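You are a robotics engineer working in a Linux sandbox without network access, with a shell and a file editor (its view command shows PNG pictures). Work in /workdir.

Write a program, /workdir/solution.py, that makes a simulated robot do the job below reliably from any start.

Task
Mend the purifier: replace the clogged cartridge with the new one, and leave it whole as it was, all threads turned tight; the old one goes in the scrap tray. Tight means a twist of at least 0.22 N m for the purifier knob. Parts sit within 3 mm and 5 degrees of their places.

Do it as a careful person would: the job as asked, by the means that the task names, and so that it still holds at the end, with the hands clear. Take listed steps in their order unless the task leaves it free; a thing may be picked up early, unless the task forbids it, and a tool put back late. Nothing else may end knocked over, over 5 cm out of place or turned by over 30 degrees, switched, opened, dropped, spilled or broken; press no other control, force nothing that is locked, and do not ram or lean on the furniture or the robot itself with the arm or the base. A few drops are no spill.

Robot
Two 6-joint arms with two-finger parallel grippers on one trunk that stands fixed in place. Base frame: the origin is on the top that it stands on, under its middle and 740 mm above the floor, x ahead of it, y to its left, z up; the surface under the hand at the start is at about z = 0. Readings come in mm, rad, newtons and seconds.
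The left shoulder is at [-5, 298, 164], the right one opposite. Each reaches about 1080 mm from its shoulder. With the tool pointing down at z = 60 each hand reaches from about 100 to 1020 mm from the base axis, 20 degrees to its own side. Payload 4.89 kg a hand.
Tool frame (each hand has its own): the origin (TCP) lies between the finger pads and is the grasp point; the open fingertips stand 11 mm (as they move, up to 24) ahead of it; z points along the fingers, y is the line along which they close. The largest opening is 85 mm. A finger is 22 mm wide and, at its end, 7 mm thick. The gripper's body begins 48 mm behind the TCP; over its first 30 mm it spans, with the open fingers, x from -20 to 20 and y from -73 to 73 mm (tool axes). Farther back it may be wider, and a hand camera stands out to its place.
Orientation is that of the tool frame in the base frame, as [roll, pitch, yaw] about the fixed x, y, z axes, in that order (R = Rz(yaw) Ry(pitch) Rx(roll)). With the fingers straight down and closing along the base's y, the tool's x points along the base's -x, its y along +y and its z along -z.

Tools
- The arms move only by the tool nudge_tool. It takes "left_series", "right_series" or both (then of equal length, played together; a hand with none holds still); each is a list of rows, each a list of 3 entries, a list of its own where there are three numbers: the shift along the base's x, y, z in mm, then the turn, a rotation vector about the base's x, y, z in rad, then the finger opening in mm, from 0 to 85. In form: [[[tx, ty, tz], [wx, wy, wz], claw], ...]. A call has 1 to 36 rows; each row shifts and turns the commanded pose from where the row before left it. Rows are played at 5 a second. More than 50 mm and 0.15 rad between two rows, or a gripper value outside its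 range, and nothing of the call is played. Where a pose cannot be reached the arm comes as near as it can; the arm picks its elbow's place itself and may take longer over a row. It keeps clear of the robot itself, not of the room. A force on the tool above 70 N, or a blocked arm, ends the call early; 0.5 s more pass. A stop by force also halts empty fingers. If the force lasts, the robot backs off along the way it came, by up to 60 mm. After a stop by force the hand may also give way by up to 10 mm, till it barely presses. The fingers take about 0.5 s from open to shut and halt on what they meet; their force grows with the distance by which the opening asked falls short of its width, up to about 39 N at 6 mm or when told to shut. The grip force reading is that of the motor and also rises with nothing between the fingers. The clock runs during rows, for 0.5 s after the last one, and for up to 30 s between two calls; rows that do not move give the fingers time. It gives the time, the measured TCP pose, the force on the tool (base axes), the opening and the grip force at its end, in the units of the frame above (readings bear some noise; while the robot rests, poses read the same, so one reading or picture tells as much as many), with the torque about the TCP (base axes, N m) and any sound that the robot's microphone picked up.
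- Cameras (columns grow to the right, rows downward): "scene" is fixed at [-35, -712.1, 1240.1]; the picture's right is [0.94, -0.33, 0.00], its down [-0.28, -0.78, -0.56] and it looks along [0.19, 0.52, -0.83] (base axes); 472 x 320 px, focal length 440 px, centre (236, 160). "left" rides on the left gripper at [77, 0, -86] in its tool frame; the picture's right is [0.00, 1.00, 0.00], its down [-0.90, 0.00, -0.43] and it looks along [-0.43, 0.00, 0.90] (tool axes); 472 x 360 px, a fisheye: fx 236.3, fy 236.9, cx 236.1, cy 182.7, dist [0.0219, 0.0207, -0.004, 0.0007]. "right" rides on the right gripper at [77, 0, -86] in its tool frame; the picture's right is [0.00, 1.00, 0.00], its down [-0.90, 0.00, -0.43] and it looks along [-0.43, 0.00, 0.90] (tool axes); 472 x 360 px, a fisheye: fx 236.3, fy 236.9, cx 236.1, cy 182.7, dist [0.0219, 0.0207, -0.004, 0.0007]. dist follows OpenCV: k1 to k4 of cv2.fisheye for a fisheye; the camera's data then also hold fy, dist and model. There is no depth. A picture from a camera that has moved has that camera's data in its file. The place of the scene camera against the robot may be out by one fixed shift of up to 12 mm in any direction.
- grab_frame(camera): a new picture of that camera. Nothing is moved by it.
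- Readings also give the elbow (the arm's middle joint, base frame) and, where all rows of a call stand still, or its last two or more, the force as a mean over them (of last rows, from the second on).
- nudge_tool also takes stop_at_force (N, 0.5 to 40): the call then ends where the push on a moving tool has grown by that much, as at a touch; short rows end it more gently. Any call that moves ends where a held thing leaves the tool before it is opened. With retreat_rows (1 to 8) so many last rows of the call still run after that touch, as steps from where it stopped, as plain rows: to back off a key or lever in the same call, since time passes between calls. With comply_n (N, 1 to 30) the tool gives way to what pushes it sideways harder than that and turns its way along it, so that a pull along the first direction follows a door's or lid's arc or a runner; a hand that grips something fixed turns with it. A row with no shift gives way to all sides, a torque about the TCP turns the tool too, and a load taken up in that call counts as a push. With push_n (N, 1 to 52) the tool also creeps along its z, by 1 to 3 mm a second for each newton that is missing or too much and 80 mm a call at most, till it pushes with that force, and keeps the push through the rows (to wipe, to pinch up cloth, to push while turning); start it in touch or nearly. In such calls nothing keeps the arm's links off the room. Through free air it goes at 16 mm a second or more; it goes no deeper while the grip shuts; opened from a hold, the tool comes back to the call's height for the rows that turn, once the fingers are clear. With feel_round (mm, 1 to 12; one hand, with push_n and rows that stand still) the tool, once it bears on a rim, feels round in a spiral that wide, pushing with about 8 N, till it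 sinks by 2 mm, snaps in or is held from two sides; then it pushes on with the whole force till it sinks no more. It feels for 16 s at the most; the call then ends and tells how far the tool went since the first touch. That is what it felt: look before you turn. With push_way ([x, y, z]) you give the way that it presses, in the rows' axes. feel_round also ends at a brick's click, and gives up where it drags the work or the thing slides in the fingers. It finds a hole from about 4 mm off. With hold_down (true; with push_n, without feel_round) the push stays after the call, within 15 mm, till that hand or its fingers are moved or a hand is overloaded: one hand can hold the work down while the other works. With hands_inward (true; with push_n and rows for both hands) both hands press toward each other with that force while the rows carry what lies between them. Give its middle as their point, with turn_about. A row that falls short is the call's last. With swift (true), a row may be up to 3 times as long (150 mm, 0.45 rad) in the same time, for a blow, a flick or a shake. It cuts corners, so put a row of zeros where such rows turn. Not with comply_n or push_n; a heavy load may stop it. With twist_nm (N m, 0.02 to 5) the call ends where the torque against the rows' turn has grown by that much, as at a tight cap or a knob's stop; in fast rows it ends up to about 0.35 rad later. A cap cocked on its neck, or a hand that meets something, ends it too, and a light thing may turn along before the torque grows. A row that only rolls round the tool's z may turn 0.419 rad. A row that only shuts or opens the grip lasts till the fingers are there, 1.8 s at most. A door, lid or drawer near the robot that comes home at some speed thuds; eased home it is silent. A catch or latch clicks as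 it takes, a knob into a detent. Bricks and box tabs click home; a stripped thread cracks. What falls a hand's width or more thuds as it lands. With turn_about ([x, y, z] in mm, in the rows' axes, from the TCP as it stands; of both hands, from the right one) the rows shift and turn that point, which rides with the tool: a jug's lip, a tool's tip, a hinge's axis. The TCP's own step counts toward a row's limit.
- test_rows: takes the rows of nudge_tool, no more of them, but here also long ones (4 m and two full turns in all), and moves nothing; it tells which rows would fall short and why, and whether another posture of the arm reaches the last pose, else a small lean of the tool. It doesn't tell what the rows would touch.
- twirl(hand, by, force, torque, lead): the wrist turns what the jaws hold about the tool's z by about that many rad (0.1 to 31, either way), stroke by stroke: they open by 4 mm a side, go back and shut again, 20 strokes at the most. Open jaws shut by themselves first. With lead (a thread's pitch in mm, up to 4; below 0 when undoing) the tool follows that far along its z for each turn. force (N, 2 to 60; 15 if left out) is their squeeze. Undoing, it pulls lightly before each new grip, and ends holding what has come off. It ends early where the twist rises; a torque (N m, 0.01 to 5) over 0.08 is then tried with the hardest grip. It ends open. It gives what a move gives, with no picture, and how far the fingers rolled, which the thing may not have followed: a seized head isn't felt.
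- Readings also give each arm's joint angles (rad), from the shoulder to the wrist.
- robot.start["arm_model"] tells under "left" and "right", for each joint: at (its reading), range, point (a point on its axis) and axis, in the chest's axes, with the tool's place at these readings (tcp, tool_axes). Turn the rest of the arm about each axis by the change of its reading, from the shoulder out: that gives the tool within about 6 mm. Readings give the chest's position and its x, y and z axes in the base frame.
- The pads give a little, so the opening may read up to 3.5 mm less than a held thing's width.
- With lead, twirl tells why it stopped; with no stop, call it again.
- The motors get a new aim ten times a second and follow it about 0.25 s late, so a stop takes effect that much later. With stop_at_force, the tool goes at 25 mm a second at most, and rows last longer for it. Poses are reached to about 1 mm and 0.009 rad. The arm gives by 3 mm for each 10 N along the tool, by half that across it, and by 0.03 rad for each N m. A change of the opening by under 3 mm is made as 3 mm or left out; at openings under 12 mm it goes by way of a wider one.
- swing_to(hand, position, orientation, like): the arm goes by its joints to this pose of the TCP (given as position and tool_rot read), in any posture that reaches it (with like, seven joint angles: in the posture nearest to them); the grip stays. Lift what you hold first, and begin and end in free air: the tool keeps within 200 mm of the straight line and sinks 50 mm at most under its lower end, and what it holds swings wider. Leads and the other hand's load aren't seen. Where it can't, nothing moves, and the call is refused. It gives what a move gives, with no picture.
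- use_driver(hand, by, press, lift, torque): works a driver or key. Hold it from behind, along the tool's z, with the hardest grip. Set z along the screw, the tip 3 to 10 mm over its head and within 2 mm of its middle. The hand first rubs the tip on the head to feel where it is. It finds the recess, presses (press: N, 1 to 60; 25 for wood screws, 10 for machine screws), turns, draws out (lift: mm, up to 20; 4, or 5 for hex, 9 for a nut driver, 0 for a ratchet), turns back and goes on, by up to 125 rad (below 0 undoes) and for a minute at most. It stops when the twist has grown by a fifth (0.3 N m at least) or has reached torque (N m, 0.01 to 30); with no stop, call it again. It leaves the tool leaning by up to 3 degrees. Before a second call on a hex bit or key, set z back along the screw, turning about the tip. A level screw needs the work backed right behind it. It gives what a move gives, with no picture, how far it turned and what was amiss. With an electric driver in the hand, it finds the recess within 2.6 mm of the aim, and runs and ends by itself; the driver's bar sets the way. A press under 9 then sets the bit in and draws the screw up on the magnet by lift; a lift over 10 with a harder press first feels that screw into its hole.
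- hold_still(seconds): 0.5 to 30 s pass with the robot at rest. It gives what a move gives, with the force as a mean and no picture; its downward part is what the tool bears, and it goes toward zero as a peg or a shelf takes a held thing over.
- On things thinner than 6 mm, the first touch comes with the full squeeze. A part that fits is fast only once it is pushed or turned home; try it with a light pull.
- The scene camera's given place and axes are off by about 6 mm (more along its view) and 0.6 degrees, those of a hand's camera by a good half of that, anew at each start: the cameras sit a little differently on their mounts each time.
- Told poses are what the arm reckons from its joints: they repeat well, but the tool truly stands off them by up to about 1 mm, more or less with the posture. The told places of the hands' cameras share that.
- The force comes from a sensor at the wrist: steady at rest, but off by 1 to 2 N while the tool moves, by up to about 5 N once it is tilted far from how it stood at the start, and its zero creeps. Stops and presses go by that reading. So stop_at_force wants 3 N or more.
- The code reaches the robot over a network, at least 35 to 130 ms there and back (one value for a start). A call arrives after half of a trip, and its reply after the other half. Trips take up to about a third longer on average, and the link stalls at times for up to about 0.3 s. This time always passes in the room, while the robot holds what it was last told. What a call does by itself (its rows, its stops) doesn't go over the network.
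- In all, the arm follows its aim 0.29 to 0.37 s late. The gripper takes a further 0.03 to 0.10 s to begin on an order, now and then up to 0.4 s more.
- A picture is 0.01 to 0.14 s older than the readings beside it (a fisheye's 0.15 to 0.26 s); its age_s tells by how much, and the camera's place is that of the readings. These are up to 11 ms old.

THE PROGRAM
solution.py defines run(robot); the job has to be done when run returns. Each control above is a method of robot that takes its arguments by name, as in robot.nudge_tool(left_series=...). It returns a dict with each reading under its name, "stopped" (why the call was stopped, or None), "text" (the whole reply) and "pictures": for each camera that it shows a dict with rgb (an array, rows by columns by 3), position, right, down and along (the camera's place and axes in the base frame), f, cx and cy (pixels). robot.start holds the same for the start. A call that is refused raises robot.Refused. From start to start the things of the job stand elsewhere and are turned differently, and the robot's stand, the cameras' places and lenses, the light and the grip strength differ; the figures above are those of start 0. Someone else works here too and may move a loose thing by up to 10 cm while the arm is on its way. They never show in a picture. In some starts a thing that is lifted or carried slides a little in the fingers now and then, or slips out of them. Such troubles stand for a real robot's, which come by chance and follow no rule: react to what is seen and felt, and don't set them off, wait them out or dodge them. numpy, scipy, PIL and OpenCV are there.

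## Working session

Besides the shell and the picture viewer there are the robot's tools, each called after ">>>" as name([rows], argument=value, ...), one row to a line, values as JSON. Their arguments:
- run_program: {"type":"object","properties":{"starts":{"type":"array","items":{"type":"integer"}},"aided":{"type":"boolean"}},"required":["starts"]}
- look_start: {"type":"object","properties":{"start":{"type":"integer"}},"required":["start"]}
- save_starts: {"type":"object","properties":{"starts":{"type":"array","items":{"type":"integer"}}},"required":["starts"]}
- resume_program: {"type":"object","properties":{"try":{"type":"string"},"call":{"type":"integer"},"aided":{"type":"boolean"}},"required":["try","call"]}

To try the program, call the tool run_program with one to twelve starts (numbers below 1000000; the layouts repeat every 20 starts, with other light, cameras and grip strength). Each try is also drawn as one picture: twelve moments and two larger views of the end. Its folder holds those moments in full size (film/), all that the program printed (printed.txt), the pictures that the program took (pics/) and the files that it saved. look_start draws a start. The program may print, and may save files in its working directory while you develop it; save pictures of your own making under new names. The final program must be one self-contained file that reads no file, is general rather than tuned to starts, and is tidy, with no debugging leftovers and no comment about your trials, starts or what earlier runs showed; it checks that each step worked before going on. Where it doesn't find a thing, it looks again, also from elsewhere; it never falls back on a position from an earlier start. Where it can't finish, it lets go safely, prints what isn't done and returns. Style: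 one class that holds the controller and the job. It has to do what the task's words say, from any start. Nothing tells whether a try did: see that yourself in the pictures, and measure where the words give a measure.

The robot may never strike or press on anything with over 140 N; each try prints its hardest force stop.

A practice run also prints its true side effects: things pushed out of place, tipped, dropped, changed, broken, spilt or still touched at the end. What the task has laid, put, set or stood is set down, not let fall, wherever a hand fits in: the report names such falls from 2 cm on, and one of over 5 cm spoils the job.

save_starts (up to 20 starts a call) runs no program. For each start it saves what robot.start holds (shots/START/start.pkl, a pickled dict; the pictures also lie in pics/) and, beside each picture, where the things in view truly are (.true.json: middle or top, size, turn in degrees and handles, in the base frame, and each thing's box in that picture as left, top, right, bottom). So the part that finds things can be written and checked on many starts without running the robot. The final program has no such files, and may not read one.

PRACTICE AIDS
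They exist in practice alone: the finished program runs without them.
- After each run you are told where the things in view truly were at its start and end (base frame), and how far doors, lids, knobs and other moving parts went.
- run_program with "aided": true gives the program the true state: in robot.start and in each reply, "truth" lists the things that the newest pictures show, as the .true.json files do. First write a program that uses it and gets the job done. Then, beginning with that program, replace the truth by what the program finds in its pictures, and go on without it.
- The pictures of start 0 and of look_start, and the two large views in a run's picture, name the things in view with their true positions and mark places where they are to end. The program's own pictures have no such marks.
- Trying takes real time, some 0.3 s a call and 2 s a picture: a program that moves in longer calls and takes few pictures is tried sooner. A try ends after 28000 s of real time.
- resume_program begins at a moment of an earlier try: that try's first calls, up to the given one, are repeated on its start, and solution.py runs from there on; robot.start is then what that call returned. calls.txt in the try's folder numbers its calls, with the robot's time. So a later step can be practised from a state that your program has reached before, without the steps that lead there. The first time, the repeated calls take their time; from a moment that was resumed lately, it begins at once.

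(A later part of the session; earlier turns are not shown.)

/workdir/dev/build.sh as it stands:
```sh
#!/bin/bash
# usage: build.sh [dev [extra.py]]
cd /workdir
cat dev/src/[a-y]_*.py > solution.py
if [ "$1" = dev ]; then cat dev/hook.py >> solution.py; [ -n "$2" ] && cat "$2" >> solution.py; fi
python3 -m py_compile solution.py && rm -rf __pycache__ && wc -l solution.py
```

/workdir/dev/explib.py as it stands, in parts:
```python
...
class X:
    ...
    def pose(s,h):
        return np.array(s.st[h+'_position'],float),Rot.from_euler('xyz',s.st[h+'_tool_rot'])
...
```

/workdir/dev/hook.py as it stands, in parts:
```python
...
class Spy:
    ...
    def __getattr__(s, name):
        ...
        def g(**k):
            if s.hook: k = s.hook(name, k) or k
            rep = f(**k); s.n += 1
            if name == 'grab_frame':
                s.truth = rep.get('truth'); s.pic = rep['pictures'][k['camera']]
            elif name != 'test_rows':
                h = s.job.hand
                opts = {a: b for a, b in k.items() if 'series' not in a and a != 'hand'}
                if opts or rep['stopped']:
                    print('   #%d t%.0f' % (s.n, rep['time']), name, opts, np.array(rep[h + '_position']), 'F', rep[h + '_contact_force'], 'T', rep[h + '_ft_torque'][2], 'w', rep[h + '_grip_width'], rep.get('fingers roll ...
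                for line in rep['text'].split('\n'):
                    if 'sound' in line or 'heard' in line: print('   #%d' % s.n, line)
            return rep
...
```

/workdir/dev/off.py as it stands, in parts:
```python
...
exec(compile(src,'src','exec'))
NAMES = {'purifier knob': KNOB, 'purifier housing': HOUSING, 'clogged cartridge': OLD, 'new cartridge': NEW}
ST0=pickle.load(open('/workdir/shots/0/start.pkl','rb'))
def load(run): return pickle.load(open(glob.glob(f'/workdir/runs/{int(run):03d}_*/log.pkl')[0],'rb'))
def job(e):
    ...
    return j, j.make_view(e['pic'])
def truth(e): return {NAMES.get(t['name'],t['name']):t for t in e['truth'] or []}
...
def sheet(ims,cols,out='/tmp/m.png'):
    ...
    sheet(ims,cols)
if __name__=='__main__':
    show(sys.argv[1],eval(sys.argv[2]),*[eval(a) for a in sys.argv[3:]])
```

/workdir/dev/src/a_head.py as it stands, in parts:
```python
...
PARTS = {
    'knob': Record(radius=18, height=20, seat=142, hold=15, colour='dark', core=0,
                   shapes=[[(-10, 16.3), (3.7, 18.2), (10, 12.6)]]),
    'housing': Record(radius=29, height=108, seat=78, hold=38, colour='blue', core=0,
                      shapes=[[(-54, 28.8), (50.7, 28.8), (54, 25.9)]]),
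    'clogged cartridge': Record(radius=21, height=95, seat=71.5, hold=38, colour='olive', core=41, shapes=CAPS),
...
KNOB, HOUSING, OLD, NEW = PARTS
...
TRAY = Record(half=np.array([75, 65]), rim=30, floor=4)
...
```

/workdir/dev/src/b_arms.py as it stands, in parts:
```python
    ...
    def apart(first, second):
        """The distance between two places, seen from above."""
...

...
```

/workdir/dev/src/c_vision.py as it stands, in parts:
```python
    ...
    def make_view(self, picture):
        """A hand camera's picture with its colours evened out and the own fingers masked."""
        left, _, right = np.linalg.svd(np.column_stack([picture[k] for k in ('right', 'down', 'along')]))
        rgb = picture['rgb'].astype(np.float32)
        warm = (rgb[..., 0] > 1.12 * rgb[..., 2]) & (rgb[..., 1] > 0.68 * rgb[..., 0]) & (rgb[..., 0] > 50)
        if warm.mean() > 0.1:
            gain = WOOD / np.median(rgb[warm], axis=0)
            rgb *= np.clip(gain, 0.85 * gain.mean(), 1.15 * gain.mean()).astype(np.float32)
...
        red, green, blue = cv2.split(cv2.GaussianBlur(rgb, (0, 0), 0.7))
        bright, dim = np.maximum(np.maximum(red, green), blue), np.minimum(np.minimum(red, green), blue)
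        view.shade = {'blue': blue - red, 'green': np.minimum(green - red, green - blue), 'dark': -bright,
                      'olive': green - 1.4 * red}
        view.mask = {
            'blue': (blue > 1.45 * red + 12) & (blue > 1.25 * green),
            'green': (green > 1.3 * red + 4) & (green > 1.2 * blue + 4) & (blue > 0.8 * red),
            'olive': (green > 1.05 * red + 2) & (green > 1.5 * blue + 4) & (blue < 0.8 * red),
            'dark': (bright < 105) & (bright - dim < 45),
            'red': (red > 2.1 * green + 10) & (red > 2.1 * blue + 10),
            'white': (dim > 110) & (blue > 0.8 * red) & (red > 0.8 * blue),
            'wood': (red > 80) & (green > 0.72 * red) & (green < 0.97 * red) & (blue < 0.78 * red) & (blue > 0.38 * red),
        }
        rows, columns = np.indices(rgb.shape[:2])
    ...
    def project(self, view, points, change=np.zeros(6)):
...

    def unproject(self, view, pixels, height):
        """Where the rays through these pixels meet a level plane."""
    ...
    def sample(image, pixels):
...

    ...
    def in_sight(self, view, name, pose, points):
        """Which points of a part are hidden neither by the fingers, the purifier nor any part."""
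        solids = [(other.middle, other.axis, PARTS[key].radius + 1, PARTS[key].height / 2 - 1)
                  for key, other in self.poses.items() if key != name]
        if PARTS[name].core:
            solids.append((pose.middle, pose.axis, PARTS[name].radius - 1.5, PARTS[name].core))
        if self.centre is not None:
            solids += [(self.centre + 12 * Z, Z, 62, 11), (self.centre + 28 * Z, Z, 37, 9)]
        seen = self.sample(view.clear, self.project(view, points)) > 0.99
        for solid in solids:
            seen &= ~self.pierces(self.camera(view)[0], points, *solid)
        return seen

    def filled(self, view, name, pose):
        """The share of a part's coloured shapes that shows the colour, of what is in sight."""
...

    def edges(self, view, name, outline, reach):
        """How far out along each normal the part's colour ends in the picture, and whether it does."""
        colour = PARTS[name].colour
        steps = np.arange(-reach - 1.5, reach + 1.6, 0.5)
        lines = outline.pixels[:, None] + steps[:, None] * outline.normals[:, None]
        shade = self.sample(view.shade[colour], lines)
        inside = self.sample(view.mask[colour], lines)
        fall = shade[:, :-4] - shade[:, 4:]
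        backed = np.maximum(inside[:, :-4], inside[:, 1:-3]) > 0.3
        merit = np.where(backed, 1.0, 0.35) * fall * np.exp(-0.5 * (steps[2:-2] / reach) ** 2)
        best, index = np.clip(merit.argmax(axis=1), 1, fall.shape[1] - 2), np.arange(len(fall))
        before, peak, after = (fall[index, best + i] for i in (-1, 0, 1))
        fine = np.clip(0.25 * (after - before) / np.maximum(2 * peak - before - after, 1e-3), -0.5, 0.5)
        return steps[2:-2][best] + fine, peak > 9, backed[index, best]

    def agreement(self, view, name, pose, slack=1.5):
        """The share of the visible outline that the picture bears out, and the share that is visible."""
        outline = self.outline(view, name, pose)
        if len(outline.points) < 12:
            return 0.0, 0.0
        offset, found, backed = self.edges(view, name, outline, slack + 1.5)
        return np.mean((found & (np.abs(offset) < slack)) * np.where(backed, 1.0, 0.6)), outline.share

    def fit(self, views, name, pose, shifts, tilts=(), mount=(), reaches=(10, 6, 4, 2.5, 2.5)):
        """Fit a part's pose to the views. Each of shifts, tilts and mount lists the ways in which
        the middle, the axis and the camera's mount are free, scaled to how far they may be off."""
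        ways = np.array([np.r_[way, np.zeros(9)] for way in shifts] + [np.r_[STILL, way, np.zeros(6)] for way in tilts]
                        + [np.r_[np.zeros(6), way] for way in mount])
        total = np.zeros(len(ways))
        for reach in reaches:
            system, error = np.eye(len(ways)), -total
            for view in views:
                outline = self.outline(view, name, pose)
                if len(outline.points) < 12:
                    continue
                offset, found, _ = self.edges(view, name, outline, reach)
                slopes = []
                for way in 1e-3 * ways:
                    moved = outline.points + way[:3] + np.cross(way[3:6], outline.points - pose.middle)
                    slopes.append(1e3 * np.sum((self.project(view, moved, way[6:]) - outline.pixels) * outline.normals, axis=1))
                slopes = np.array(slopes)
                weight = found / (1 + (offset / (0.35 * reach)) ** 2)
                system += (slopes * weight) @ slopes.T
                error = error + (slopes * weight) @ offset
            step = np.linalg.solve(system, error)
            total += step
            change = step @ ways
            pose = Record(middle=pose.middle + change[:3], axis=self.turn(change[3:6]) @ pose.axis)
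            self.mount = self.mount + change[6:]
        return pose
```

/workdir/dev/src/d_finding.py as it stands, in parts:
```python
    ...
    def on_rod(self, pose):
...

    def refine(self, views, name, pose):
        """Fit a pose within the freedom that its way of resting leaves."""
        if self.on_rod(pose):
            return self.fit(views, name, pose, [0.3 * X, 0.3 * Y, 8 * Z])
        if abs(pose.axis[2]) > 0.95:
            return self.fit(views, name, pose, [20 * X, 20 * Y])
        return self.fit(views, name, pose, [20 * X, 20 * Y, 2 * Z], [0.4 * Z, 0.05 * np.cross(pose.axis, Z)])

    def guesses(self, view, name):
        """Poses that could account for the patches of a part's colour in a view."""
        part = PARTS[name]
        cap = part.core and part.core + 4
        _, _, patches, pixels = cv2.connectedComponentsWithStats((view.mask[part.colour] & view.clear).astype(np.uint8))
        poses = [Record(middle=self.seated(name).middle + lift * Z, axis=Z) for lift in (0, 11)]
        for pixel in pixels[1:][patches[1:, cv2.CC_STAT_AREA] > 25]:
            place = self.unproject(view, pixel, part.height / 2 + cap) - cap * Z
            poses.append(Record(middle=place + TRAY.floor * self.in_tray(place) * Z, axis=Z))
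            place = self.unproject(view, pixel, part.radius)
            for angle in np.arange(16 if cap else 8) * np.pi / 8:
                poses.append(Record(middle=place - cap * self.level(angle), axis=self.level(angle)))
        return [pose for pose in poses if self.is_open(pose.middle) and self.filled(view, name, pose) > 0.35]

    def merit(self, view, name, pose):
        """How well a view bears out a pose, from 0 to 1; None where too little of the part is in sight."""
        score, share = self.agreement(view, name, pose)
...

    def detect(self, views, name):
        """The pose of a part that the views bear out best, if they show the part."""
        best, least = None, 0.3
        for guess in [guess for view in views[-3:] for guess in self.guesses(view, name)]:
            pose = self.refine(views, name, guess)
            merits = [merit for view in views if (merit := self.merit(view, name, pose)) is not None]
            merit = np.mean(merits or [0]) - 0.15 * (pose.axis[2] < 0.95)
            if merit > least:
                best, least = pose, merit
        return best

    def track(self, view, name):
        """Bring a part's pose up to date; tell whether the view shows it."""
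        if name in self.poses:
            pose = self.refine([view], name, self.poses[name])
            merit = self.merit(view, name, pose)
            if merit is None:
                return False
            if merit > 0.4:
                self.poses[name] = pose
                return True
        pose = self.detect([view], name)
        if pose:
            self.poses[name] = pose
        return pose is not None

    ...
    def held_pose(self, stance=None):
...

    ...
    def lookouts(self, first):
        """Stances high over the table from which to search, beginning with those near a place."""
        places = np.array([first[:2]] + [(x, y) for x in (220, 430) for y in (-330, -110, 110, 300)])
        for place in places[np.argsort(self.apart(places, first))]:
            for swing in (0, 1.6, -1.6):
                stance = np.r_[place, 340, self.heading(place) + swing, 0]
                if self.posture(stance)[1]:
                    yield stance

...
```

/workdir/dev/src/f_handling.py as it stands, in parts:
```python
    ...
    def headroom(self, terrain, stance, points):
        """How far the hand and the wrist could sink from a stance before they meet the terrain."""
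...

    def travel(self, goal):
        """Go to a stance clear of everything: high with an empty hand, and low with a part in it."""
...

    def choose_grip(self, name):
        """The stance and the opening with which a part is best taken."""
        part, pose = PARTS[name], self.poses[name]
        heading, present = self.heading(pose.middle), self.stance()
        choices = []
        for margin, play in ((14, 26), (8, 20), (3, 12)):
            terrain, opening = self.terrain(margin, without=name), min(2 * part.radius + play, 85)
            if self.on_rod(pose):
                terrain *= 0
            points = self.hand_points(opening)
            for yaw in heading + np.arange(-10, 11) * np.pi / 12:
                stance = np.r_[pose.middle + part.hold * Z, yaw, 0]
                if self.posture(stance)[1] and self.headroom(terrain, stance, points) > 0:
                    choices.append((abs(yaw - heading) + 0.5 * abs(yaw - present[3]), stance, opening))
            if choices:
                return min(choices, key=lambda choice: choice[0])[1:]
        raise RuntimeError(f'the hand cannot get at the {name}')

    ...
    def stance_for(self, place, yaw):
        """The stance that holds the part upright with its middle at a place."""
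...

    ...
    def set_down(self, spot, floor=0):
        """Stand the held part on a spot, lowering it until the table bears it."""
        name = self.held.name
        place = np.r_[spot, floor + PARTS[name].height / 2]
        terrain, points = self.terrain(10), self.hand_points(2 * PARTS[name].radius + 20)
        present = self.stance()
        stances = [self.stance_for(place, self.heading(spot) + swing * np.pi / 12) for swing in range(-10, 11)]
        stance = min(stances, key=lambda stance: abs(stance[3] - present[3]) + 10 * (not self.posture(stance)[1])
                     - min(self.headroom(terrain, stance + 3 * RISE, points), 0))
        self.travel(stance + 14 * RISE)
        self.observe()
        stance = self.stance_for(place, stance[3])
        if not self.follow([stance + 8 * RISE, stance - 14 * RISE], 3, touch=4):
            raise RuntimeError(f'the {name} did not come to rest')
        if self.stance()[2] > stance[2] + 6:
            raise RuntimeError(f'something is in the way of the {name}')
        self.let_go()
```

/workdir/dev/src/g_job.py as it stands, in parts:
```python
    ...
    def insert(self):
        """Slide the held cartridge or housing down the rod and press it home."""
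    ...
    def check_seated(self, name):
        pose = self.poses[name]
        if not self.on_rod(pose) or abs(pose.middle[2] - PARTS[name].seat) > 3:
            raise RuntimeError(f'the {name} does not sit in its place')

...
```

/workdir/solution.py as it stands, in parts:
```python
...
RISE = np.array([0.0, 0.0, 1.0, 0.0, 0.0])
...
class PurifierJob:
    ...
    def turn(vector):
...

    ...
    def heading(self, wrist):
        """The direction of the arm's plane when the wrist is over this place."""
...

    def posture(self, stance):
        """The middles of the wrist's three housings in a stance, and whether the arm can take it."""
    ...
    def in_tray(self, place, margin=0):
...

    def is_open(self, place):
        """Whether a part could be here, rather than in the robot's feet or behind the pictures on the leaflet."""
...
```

```bash
cd /workdir && python3 - <<'E'
s=open('/workdir/dev/src/c_vision.py').read()
s=s.replace('''                  for key, other in self.poses.items() if key != name]
''','''                  for key, other in self.poses.items()
                  if key != name and not (name == HOUSING and PARTS[key].core and self.on_rod(other))]
''')
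s=s.replace('''        return steps[2:-2][best] + fine, peak > 9, backed[index, best]
''','''        return steps[2:-2][best] + fine, peak > 9
''')
s=s.replace('''"""How far out along each normal the part's colour ends in the picture, and whether it does."""''','''"""How far out along each normal the part's colour ends in the picture, and whether it does."""''')
s=s.replace("offset, found, _ = self.edges","offset, found = self.edges")
a=s.index("    def agreement"); b=s.index("    def fit")
s=s[:a]+'''    def agreement(self, view, name, pose):
        """The share of the visible outline that the picture bears out, and the share that is visible."""
        outline = self.outline(view, name, pose)
        if len(outline.points) < 12:
            return 0.0, 0.0
        offset, found = self.edges(view, name, outline, 3)
        inside, outside = (self.sample(view.mask[PARTS[name].colour], outline.pixels + step * outline.normals) for step in (-1.5, 3))
        return np.mean((found & (np.abs(offset) < 1.5)) * (0.6 + 0.4 * inside) - 0.7 * outside), outline.share

'''+s[b:]
open('/workdir/dev/src/c_vision.py','w').write(s)
s=open('/workdir/dev/src/d_finding.py').read()
s=s.replace('''            place = self.unproject(view, pixel, part.height / 2 + cap) - cap * Z
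            poses.append(Record(middle=place + TRAY.floor * self.in_tray(place) * Z, axis=Z))
''','''            for up in (cap,) if cap else np.array([0, 0.15, 0.3]) * part.height:
                place = self.unproject(view, pixel, part.height / 2 + up) - up * Z
                poses.append(Record(middle=place + TRAY.floor * self.in_tray(place) * Z, axis=Z))
''')
s=s.replace('''        for place in places[np.argsort(self.apart(places, first))]:
            for swing in (0, 1.6, -1.6):
''','''        for swing in (0, 1.6, -1.6):
            for place in places[np.argsort(self.apart(places, first))]:
''')
open('/workdir/dev/src/d_finding.py','w').write(s)
E
python3 dev/evald.py '[9,10,11]'
```

```text
knob good 46 merit pct [0.8  0.83 0.86 1.  ] err pct [1.39 1.92 2.43] false 5 missed 0 max s 0.6534552574157715
   FALSE 9 22 [ 91.45 361.41  18.36] [-0.38  0.92  0.03] m 0.62 true ([311.0, 39.0, 10.0], 0) None
   FALSE 9 23 [ 92.79 362.37  18.12] [-0.42  0.91 -0.  ] m 0.61 true ([311.0, 39.0, 10.0], 0) None
   FALSE 10 20 [ 378.19 -339.25   17.87] [ 0.05  1.   -0.02] m 0.56 true ([235.0, -80.0, 142.0], 0) None
   FALSE 10 34 [268.16  52.83  18.32] [ 0.98 -0.2   0.05] m 0.70 true ([312.0, 39.0, 10.0], 0) None
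   FALSE 10 36 [ 143.37 -174.64   10.  ] [0. 0. 1.] m 0.55 true ([312.0, 39.0, 10.0], 0) None
housing good 33 merit pct [0.43 0.45 0.57 0.72] err pct [1.27 4.38 5.95] false 16 missed 0 max s 0.23276638984680176
   FALSE 10 8 [237.73 -84.94  65.36] [0. 0. 1.] m 0.94 true ([235.0, -80.0, 78.0], 0) 0.8211839
   FALSE 10 9 [238.08 -79.19  67.26] [0. 0. 1.] m 0.92 true ([235.0, -80.0, 78.0], 0) 0.8953355
   FALSE 10 10 [232.01 -83.26  69.44] [0. 0. 1.] m 0.89 true ([235.0, -80.0, 78.0], 0) 0.75383866
   FALSE 10 11 [237.12 -82.45  69.79] [0. 0. 1.] m 0.99 true ([235.0, -80.0, 78.0], 0) 0.9187279
   FALSE 10 12 [238.14 -78.67  70.19] [0. 0. 1.] m 0.83 true ([235.0, -80.0, 78.0], 0) 0.80526143
   FALSE 10 14 [238.92 -96.75  54.  ] [0. 0. 1.] m 0.84 true ([235.0, -80.0, 78.0], 0) 0.6772244
   FALSE 10 16 [ 231.8  -100.14   54.  ] [0. 0. 1.] m 0.81 true ([235.0, -80.0, 78.0], 0) 0.59626615
   FALSE 10 19 [193.75 -84.48  29.2 ] [-1.    0.08 -0.  ] m 0.60 true ([235.0, -80.0, 78.0], 0) 0.34948337
   FALSE 10 34 [ 127.16 -196.78   30.5 ] [0.21 0.98 0.03] m 0.74 true ([131.0, -184.0, 54.0], 0) None
   FALSE 11 18 [242.65 -73.96  54.  ] [0. 0. 1.] m 0.91 true ([235.0, -80.0, 78.0], 0) 0.8615
   FALSE 11 20 [239.26 -98.17  54.  ] [0. 0. 1.] m 0.88 true ([235.0, -80.0, 78.0], 0) 0.6055915
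   FALSE 11 21 [240.1  -93.63  54.  ] [0. 0. 1.] m 0.81 true ([235.0, -80.0, 78.0], 0) 0.7920156
   FALSE 11 22 [ 231.16 -102.17   54.  ] [0. 0. 1.] m 0.83 true ([235.0, -80.0, 78.0], 0) 0.5546186
   FALSE 11 23 [227.07 -83.48  62.45] [0. 0. 1.] m 0.72 true ([235.0, -80.0, 78.0], 0) 0.6721163
   FALSE 11 24 [228.86 -77.59  67.79] [0. 0. 1.] m 0.85 true ([235.0, -80.0, 78.0], 0) 0.7996015
   FALSE 11 25 [212.74 -82.38  54.  ] [0. 0. 1.] m 0.88 true ([235.0, -80.0, 78.0], 0) 0.4998097
clogged cartridge good 10 merit pct [0.7  0.7  0.7  0.81] err pct [0.92 1.24 1.3 ] false 0 missed 2 max s 0.18548917770385742
   MISS 9 15 [235.0, -80.0, 72.0] true merit 0.06
   MISS 10 28 [235.0, -80.0, 72.0] true merit 0.06
new cartridge good 39 merit pct [0.48 0.55 0.61 0.77] err pct [0.96 1.24 2.96] false 1 missed 1 max s 0.23235726356506348
   FALSE 10 28 [ 364.53 -481.97   21.16] [ 0.39  0.92 -0.08] m 0.47 true ([337.0, -324.0, 48.0], 0) 0.2528009408001947
   MISS 9 15 [337.0, -324.0, 48.0] true merit 0.18
```

```bash
cd /workdir && cat >> dev/off.py <<'E'
def diag(run,i,n,s=4,half=70,pose=None):
    e=load(run)[i]; j,v=job(e); t=truth(e).get(n)
    p=pose or (j.held_pose() if j.held and j.held.name==n else j.refine([v],n,Record(middle=np.array(t['centre'],float),axis=Z)))
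    o=j.outline(v,n,p); off,f=j.edges(v,n,o,3)
    c=j.project(v,p.middle); x0,y0=[int(np.clip(a-half,0,m-2*half)) for a,m in zip(c,(472,360))]
    im=cv2.resize(np.clip(v.rgb,0,255).astype(np.uint8),None,fx=s,fy=s,interpolation=cv2.INTER_CUBIC)
    m=cv2.resize(v.mask[PARTS[n].colour].astype(np.uint8),None,fx=s,fy=s,interpolation=cv2.INTER_NEAREST)
    cv2.drawContours(im,cv2.findContours(m,cv2.RETR_LIST,cv2.CHAIN_APPROX_NONE)[0],-1,(255,255,0),1)
    for u,a,b in zip(o.pixels,off,f): cv2.circle(im,tuple(int(c) for c in np.round((u+.5)*s-.5)),2,(0,255,0) if b and abs(a)<1.5 else (255,0,0),-1)
    im=im[y0*s:(y0+2*half)*s,x0*s:(x0+2*half)*s].copy()
    a=j.agreement(v,n,p); cv2.putText(im,f'{run}:{i} a{a[0]:.2f} s{a[1]:.2f} f{j.filled(v,n,p):.2f}',(4,16),0,0.55,(0,255,255),2)
    return im
E
python3 - <<'E'
s=open('/workdir/dev/off.py').read()
a=s.index("if __name__"); b=s.index("def diag")
open('/workdir/dev/off.py','w').write(s[:a]+s[b:]+s[a:b])
import sys; sys.path.insert(0,'/workdir/dev')
from off import *
sheet([diag(10,19,HOUSING,3),diag(11,25,HOUSING,3),diag(10,23,HOUSING,3),diag(10,28,HOUSING,3),diag(10,28,NEW,3),diag(10,38,NEW,3),diag(10,33,OLD,3),diag(10,36,KNOB,3,pose=Record(middle=np.array([143.37,-174.64,10]),axis=Z))],4)
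E
```

```text
(no output)
```

View /tmp/m.png

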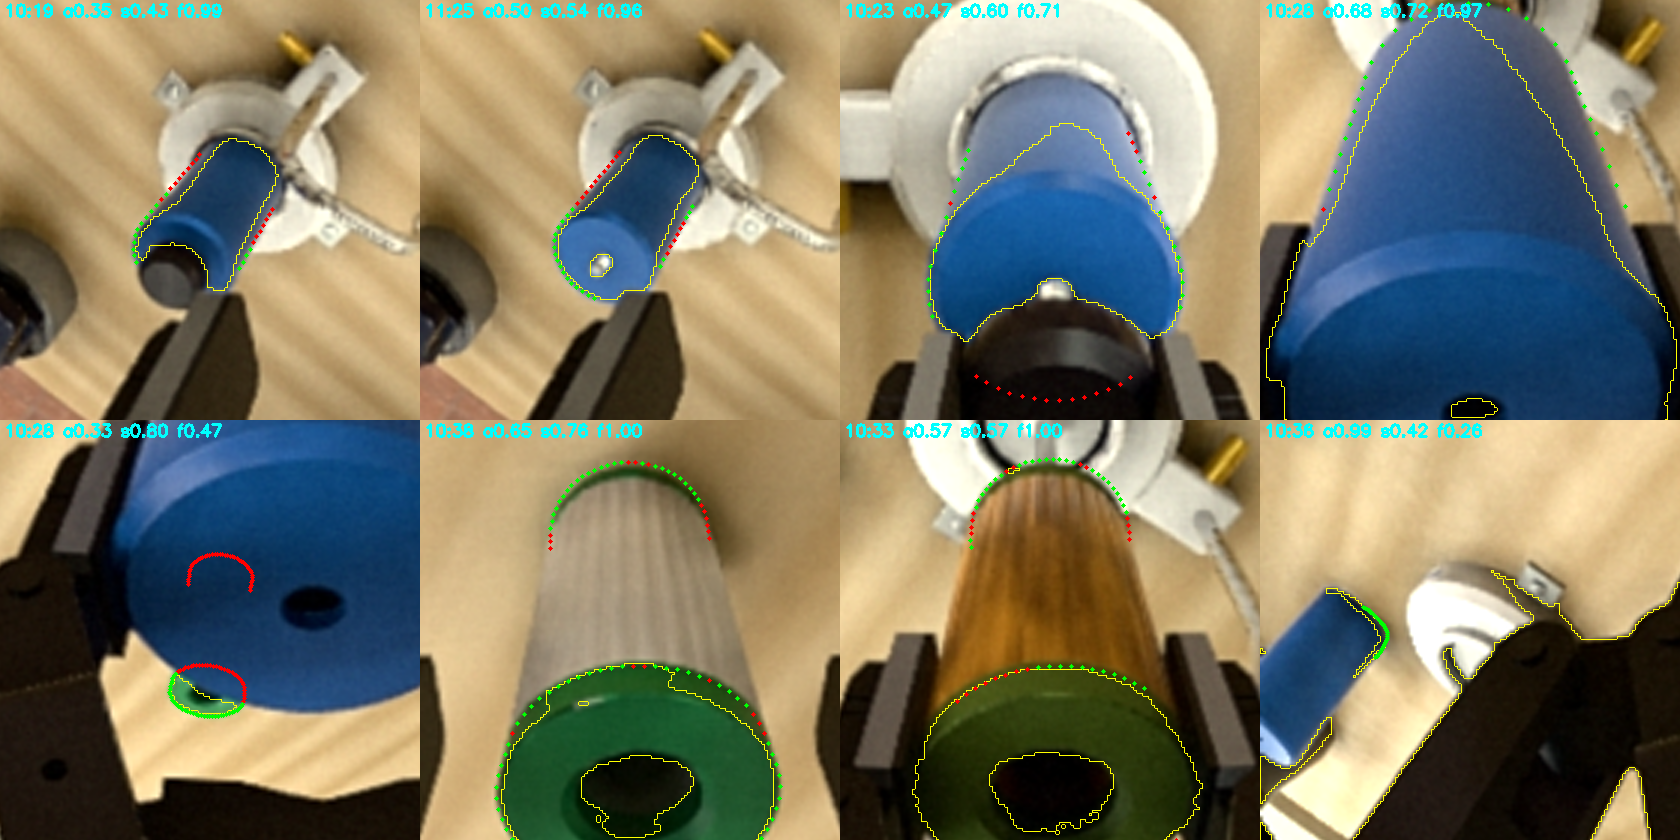

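```bash
cd /workdir && python3 - <<'E'
s=open('/workdir/dev/src/c_vision.py').read()
s=s.replace("'blue': (blue > 1.45 * red + 12) & (blue > 1.25 * green),","'blue': (blue > 1.2 * red + 12) & (blue > 1.17 * green),")
s=s.replace('''                  for key, other in self.poses.items()
''','''                  for key, other in view.poses.items()
''')
s=s.replace("view = Record(lens=picture, origin=np.array(picture['position']), axes=left @ right, rgb=rgb)",
"""held = {self.held.name: self.held_pose()} if self.held else {}
        view = Record(lens=picture, origin=np.array(picture['position']), axes=left @ right, rgb=rgb, held=held)""")
s=s.replace("in view.poses.items()","in {**self.poses, **view.held}.items()")
open('/workdir/dev/src/c_vision.py','w').write(s)
s=open('/workdir/dev/src/d_finding.py').read()
s=s.replace("return self.fit(views, name, pose, [0.3 * X, 0.3 * Y, 8 * Z])","return self.fit(views, name, pose, [0.5 * X, 0.5 * Y, 8 * Z])")
s=s.replace('''    def merit(self, view, name, pose):
        """How well a view bears out a pose, from 0 to 1; None where too little of the part is in sight."""
        score, share = self.agreement(view, name, pose)
        return score * min(1.0, 0.3 + self.filled(view, name, pose)) if share > 0.35 else None
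''','''    def merit(self, view, name, pose):
        """How well a view bears out a pose, from 0 to 1; None where too little of the part is in sight."""
        score, share = self.agreement(view, name, pose)
        return score * min(1.0, 1.4 * self.filled(view, name, pose)) * (0.8 + 0.2 * share) if share > 0.4 else None

    def is_possible(self, name, pose):
        """Whether a part could rest like this: not sunk into the table or the purifier, nor in the air."""
        part = PARTS[name]
        if self.on_rod(pose):
            return -4 < pose.middle[2] - part.seat < 25
        lowest = pose.middle[2] - part.height / 2 * abs(pose.axis[2]) - part.radius * np.hypot(*pose.axis[:2])
        return self.is_open(pose.middle) and (18 if self.apart(pose.middle, self.centre) < 50 + part.radius else -6) < lowest < 45
''')
s=s.replace("if merit > least:\n                best, least = pose, merit","if merit > least and self.is_possible(name, pose):\n                best, least = pose, merit")
s=s.replace("            if merit > 0.4:\n                self.poses[name] = pose","            if merit > 0.35 and self.is_possible(name, pose):\n                self.poses[name] = pose")
open('/workdir/dev/src/d_finding.py','w').write(s)
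E
python3 dev/evald.py '[9,10,11]'; dev/build.sh dev
```

```text
knob good 46 merit pct [0.8  0.83 0.86 1.  ] err pct [1.38 1.92 2.43] false 2 missed 0 max s 0.7250211238861084
   FALSE 10 20 [ 378.19 -339.25   17.87] [ 0.05  1.   -0.02] m 0.52 true ([235.0, -80.0, 142.0], 0) None
   FALSE 10 36 [ 143.37 -174.64   10.  ] [0. 0. 1.] m 0.32 true ([312.0, 39.0, 10.0], 0) None
housing good 47 merit pct [0.61 0.62 0.64 0.78] err pct [1.33 2.67 4.37] false 1 missed 0 max s 0.30163025856018066
   FALSE 10 34 [ 127.38 -196.26   30.51] [0.2  0.98 0.03] m 0.69 true ([131.0, -184.0, 54.0], 0) None
clogged cartridge good 10 merit pct [0.67 0.67 0.67 0.76] err pct [1.21 1.47 1.61] false 0 missed 0 max s 0.24303102493286133
new cartridge good 37 merit pct [0.57 0.58 0.62 0.74] err pct [0.95 1.25 2.96] false 0 missed 0 max s 0.23781919479370117
1027 solution.py
```

>>> run_program(starts=[2], aided=true)

```text
start 2: the program ran to its end; ended at 619 s after 183 calls; force stops 0; side effects: none; picture: runs/012_start2/film.png
truly, at the start (base frame, mm): new cartridge middle [337.0, -324.0, 48.0], turned -69.0 degrees; purifier housing middle [235.0, -80.0, 78.0], turned -90.0 degrees; purifier knob middle [235.0, -80.0, 142.0], turned -90.0 degrees; scrap tray top [299.0, 278.0, 4.0], turned 90.0 degrees; purifier leaflet middle [514.0, 156.0, 133.0], turned -89.0 degrees; scrap tray middle [299.0, 278.0, 15.0], turned -90.0 degrees
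truly, at the end (base frame, mm): purifier housing middle [235.0, -81.0, 78.0], turned -72.0 degrees; purifier knob middle [235.0, -80.0, 142.0], turned 170.0 degrees; clogged cartridge middle [300.0, 272.0, 52.0], turned -97.0 degrees; scrap tray top [299.0, 278.0, 4.0], turned 90.0 degrees; purifier leaflet middle [514.0, 156.0, 133.0], turned -89.0 degrees
.3] tilt 0
   #153 t431 nudge_tool {'stop_at_force': 7} [312.8  38.5  25.7] F [0.3, 0.7, -0.7] T 0.02 w 61.6  | None
   #159 look 36 t435 at [313.   38.3  37.5  -0.7   0. ] w 33.5
     HELD [-0.8 -0.  16.6] knob [313.6  37.8  20.9] ax [ -1   0 100] agr 0.74/0.58 fill 1.00 | err [ 2.6 -1.2 -1.1] tilt 0
   #165 look 37 t445 at [234.7 -82.2 179.7   1.2   0. ] w 33.5
     HELD [ 1.2  0.  15.2] knob [234.3 -83.5 164.5] ax [  0   1 100] agr 0.96/0.60 fill 1.00 | err [ 0.3 -0.5  0.5] tilt 1
   #170 look 38 t448 at [235.5 -80.4 178.4   1.2   0. ] w 33.5
     HELD [ 1.1  0.  14.9] knob [235.1 -81.4 163.5] ax [  1   1 100] agr 0.94/0.60 fill 1.00 | err [ 0.1 -0.4  0.5] tilt 0
     seen housing [234.6 -82.1  79.5] ax [  1  -1 100] agr 0.71/0.42 fill 1.00 | err [-0.4 -1.1  1.5] tilt 0
   #171 t451 nudge_tool {'stop_at_force': 4} [235.7 -79.3 165.2] F [0.2, 0.5, -0.6] T 0.01 w 33.5  | stopped in row 7 (left hand): the force on the tool changed by as much as was asked; the commanded pose now lies on the row's line, as far along as the tool got
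   #172 t455 nudge_tool {'push_n': 5, 'twist_nm': 0.2} [234.6 -80.5 164.4] F [-0.4, -1.2, 3.6] T 0.05 w 33.5  | None
   #173 t456 nudge_tool {'stop_at_force': 8} [234.6 -80.6 164.4] F [0.3, 0.1, -1.3] T 0.03 w 33.5  | stopped in row 5 (left hand): the force on the tool changed by as much as was asked; the commanded pose now lies on the row's line, as far along as the tool got
   #175 t523 twirl {'by': 31, 'force': 30, 'lead': 1.25, 'torque': 0.38} [235.1 -80.  161.1] F [0.1, 0.2, 0.0] T 0.02 w 50.4 16.581 | None
   #176 t588 twirl {'by': 31, 'force': 30, 'lead': 1.25, 'torque': 0.38} [235.9 -80.2 158. ] F [-0.2, 0.4, -1.1] T 0.02 w 50.4 15.708 | None
   #177 t612 twirl {'by': 31, 'force': 30, 'lead': 1.25, 'torque': 0.38} [235.6 -80.3 157.7] F [0.5, 0.0, -1.2] T 0.01 w 50.4 1.396 | the twist at the wrist rose to the torque asked for
   #180 look 39 t614 at [235.2 -80.2 222.7  -2.1   0. ] w 50.4
     seen knob [234.9 -81.  144.1] ax [  0   0 100] agr 0.87/1.00 fill 0.90 | err [-0.1 -1.   2.1] tilt 0
     seen housing [234.5 -81.7  78.7] ax [  1  -1 100] agr 0.75/0.56 fill 0.82 | err [-0.5 -0.7  0.7] tilt 0
   #183 look 40 t619 at [235.  -81.4 339.8  -1.    0. ] w 50.4
     seen knob [235.1 -80.9 140.5] ax [  0   0 100] agr 1.00/1.00 fill 1.00 | err [ 0.1 -0.9 -1.5] tilt 0
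     seen housing [234.7 -81.6  76.2] ax [  1  -1 100] agr 0.92/0.71 fill 0.87 | err [-0.3 -0.6 -1.8] tilt 0
The purifier is mended.
cpu 5.5 time 619.3 calls 183
```

```bash
cd /workdir && ls runs && sed -n '/STEP put_in new/,/STEP screw_on/p' runs/012_start2/printed.txt | cut -c1-210; ls runs/012_start2; tail -5 runs/012_start2/calls.txt | cut -c1-300
```

```text
002_start2
003_start2
004_start2
005_start2
006_start2
007_start2
008_start2
009_start2
010_start2
011_start2
012_start2
== STEP put_in new cartridge t 338.7
   #99 look 24 t346 at [ 336.2 -325.5  150.9   -1.     0. ] w 68.4
     seen new cartridge [ 336.6 -323.7   47.5] ax [  0   0 100] agr 0.79/0.76 fill 1.00 | err [-0.4  0.3 -0.5] tilt 0
   #101 t350 nudge_tool {'stop_at_force': 7} [ 336.4 -323.7   84.7] F [0.2, 0.4, -0.6] T 0.02 w 68.4  | None
   #110 look 26 t357 at [ 337.  -323.8   98.1   -1.     0. ] w 40.8
     HELD [ 1.6 -0.  37. ] new cartridge [ 335.9 -322.2   61.1] ax [  0   1 100] agr 0.66/0.55 fill 1.00 | err [-0.1  1.8  1.1] tilt 1
   #116 look 27 t368 at [236.2 -82.5 237.9  -1.    0. ] w 40.8
     HELD [ 1.1 -0.  36.5] new cartridge [235.4 -81.  201.4] ax [  0   0 100] agr 0.65/0.55 fill 1.00 | err [-0.6  1.   2.4] tilt 1
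   #117 t374 nudge_tool {'stop_at_force': 5} [236.  -82.1 110.4] F [-0.1, 0.9, 0.0] T 0.02 w 40.8  | stopped in row 29 (left hand): the force on the tool changed by as much as was asked; the commanded pose now 
   #118 t376 nudge_tool {'push_n': 12} [236.  -82.  110.4] F [-2.0, 4.3, 12.0] T 0.0 w 40.8  | None
   #122 look 28 t380 at [236.2 -83.1 175.7  -1.    0. ] w 62.0
     seen new cartridge [234.1 -79.8  74.2] ax [  0   0 100] agr 1.00/0.50 fill 0.92 | err [-0.9  0.2  2.2] tilt 0
== STEP put_in housing t 379.9
   #126 look 29 t385 at [ 130.7 -185.1  157.6   -1.2   -0. ] w 84.0
     seen housing [ 130.7 -184.7   54.4] ax [  0   0 100] agr 0.79/1.00 fill 0.83 | err [-0.3 -0.7  0.4] tilt 0
   #128 t389 nudge_tool {'stop_at_force': 7} [ 130.5 -184.5   91.9] F [0.2, 0.5, -0.7] T 0.01 w 84.0  | None
   #134 look 31 t393 at [ 130.4 -184.5  104.    -1.2   -0. ] w 58.0
     HELD [-0.7 -0.  39. ] housing [ 130.7 -185.2   65. ] ax [  0  -1 100] agr 0.68/0.75 fill 1.00 | err [ 0.7 -1.2  0. ] tilt 0
   #139 look 32 t400 at [234.4 -80.6 246.   -1.   -0. ] w 57.6
     HELD [ 0.2 -0.  38.5] housing [234.5 -80.8 207.5] ax [  0   0 100] agr 0.79/0.74 fill 1.00 | err [ 0.5 -0.8  0.5] tilt 1
   #140 t406 nudge_tool {'stop_at_force': 5} [235.1 -80.7 126.4] F [3.7, -0.3, -3.2] T 0.01 w 57.6  | stopped in row 27 (left hand): the force on the tool changed by as much as was asked; the commanded pose now
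   #141 t414 nudge_tool {'push_n': 10, 'feel_round': 5} [235.9 -81.7 116.6] F [0.5, 1.4, -0.9] T 0.01 w 57.6  | stopped in row 3 (left hand): it sank and bears again, or is held from two sides; the commanded po
   #142 t415 nudge_tool {'stop_at_force': 5} [235.9 -81.6 116.6] F [1.0, 1.2, -0.3] T -0.01 w 57.6  | stopped in row 2 (left hand): the force on the tool changed by as much as was asked; the commanded pose now 
   #143 t417 nudge_tool {'push_n': 12} [235.8 -81.5 116.5] F [-1.8, 3.0, 10.9] T -0.01 w 57.6  | None
   #147 look 33 t422 at [235.6 -81.7 182.   -1.    0. ] w 78.8
     seen housing [234.6 -81.6  78. ] ax [  1  -1 100] agr 0.81/0.75 fill 0.92 | err [-0.4 -0.6  0. ] tilt 0
== STEP screw_on knob t 421.6
calls.txt
film
film.png
log.pkl
pics
printed.txt
solution.py
179 614.5 s nudge_tool
180 614.6 s grab_frame
181 618.4 s nudge_tool
182 619.3 s nudge_tool
183 619.4 s grab_frame
```

View /workdir/runs/012_start2/film.png

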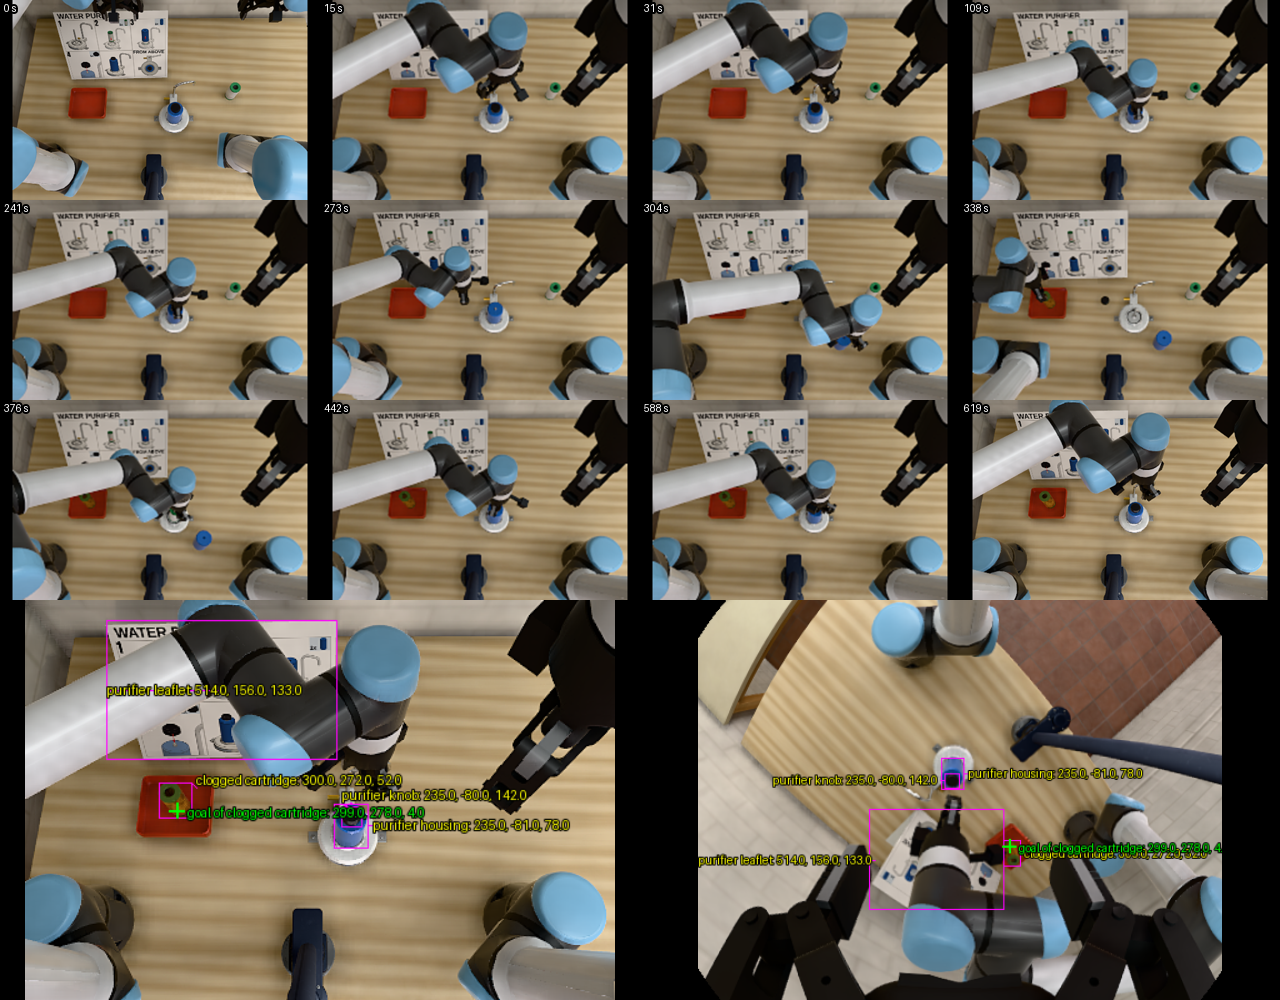

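```bash
cd /workdir
python3 - <<'E'
s=open('/workdir/dev/hook.py').read()
s=s.replace("NAMES = {","""import builtins
DEV = open('dev.txt', 'w')
def print(*a):
    t = ' '.join(str(x) for x in a)
    DEV.write(t + '\\n'); DEV.flush()
    if not t.startswith((' ', '==', 'survey', 'tray', 'leaflet')): builtins.print(t[:200])
NAMES = {""",1)
s=s.replace("'|', rep['stopped'])","'|', (rep['stopped'] or '').split(';')[0].replace('the force on the tool changed by as much as was asked','touch'))")
open('/workdir/dev/hook.py','w').write(s)
s=open('/workdir/dev/src/g_job.py').read()
s=s.replace("abs(pose.middle[2] - PARTS[name].seat) > 3","abs(pose.middle[2] - PARTS[name].seat) > 5")
open('/workdir/dev/src/g_job.py','w').write(s)
s=open('/workdir/dev/src/f_handling.py').read()
s=s.replace('''        heading, present = self.heading(pose.middle), self.stance()
        choices = []''','''        choices = []''')
s=s.replace('''            for yaw in heading + np.arange(-10, 11) * np.pi / 12:
                stance = np.r_[pose.middle + part.hold * Z, yaw, 0]
                if self.posture(stance)[1] and self.headroom(terrain, stance, points) > 0:
                    choices.append((abs(yaw - heading) + 0.5 * abs(yaw - present[3]), stance, opening))
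            if choices:
                return min(choices, key=lambda choice: choice[0])[1:]
''','''            for yaw in self.yaws():
                stance = np.r_[pose.middle + part.hold * Z, yaw, 0]
                if self.posture(stance)[1] and self.headroom(terrain, stance, points) > 0:
                    return stance, opening
''').replace("        choices = []\n","")
s=s.replace('''    def choose_grip(self''','''    def yaws(self):
        """The hand's yaws, beginning with the one it has at the purifier, so that parts keep their turn."""
        return self.heading(self.centre) + np.array(sorted(range(-12, 13), key=abs)) * np.pi / 12

    def choose_grip(self''')
a=s.index("        present = self.stance()\n        stances"); b=s.index("        self.travel(stance + 14 * RISE)")
s=s[:a]+'''        stance = max([self.stance_for(place, yaw) for yaw in self.yaws()],
                     key=lambda stance: (self.posture(stance)[1], min(self.headroom(terrain, stance + 3 * RISE, points), 0)))
'''+s[b:]
open('/workdir/dev/src/f_handling.py','w').write(s)
E
dev/build.sh dev
```

```text
1031 solution.py
```

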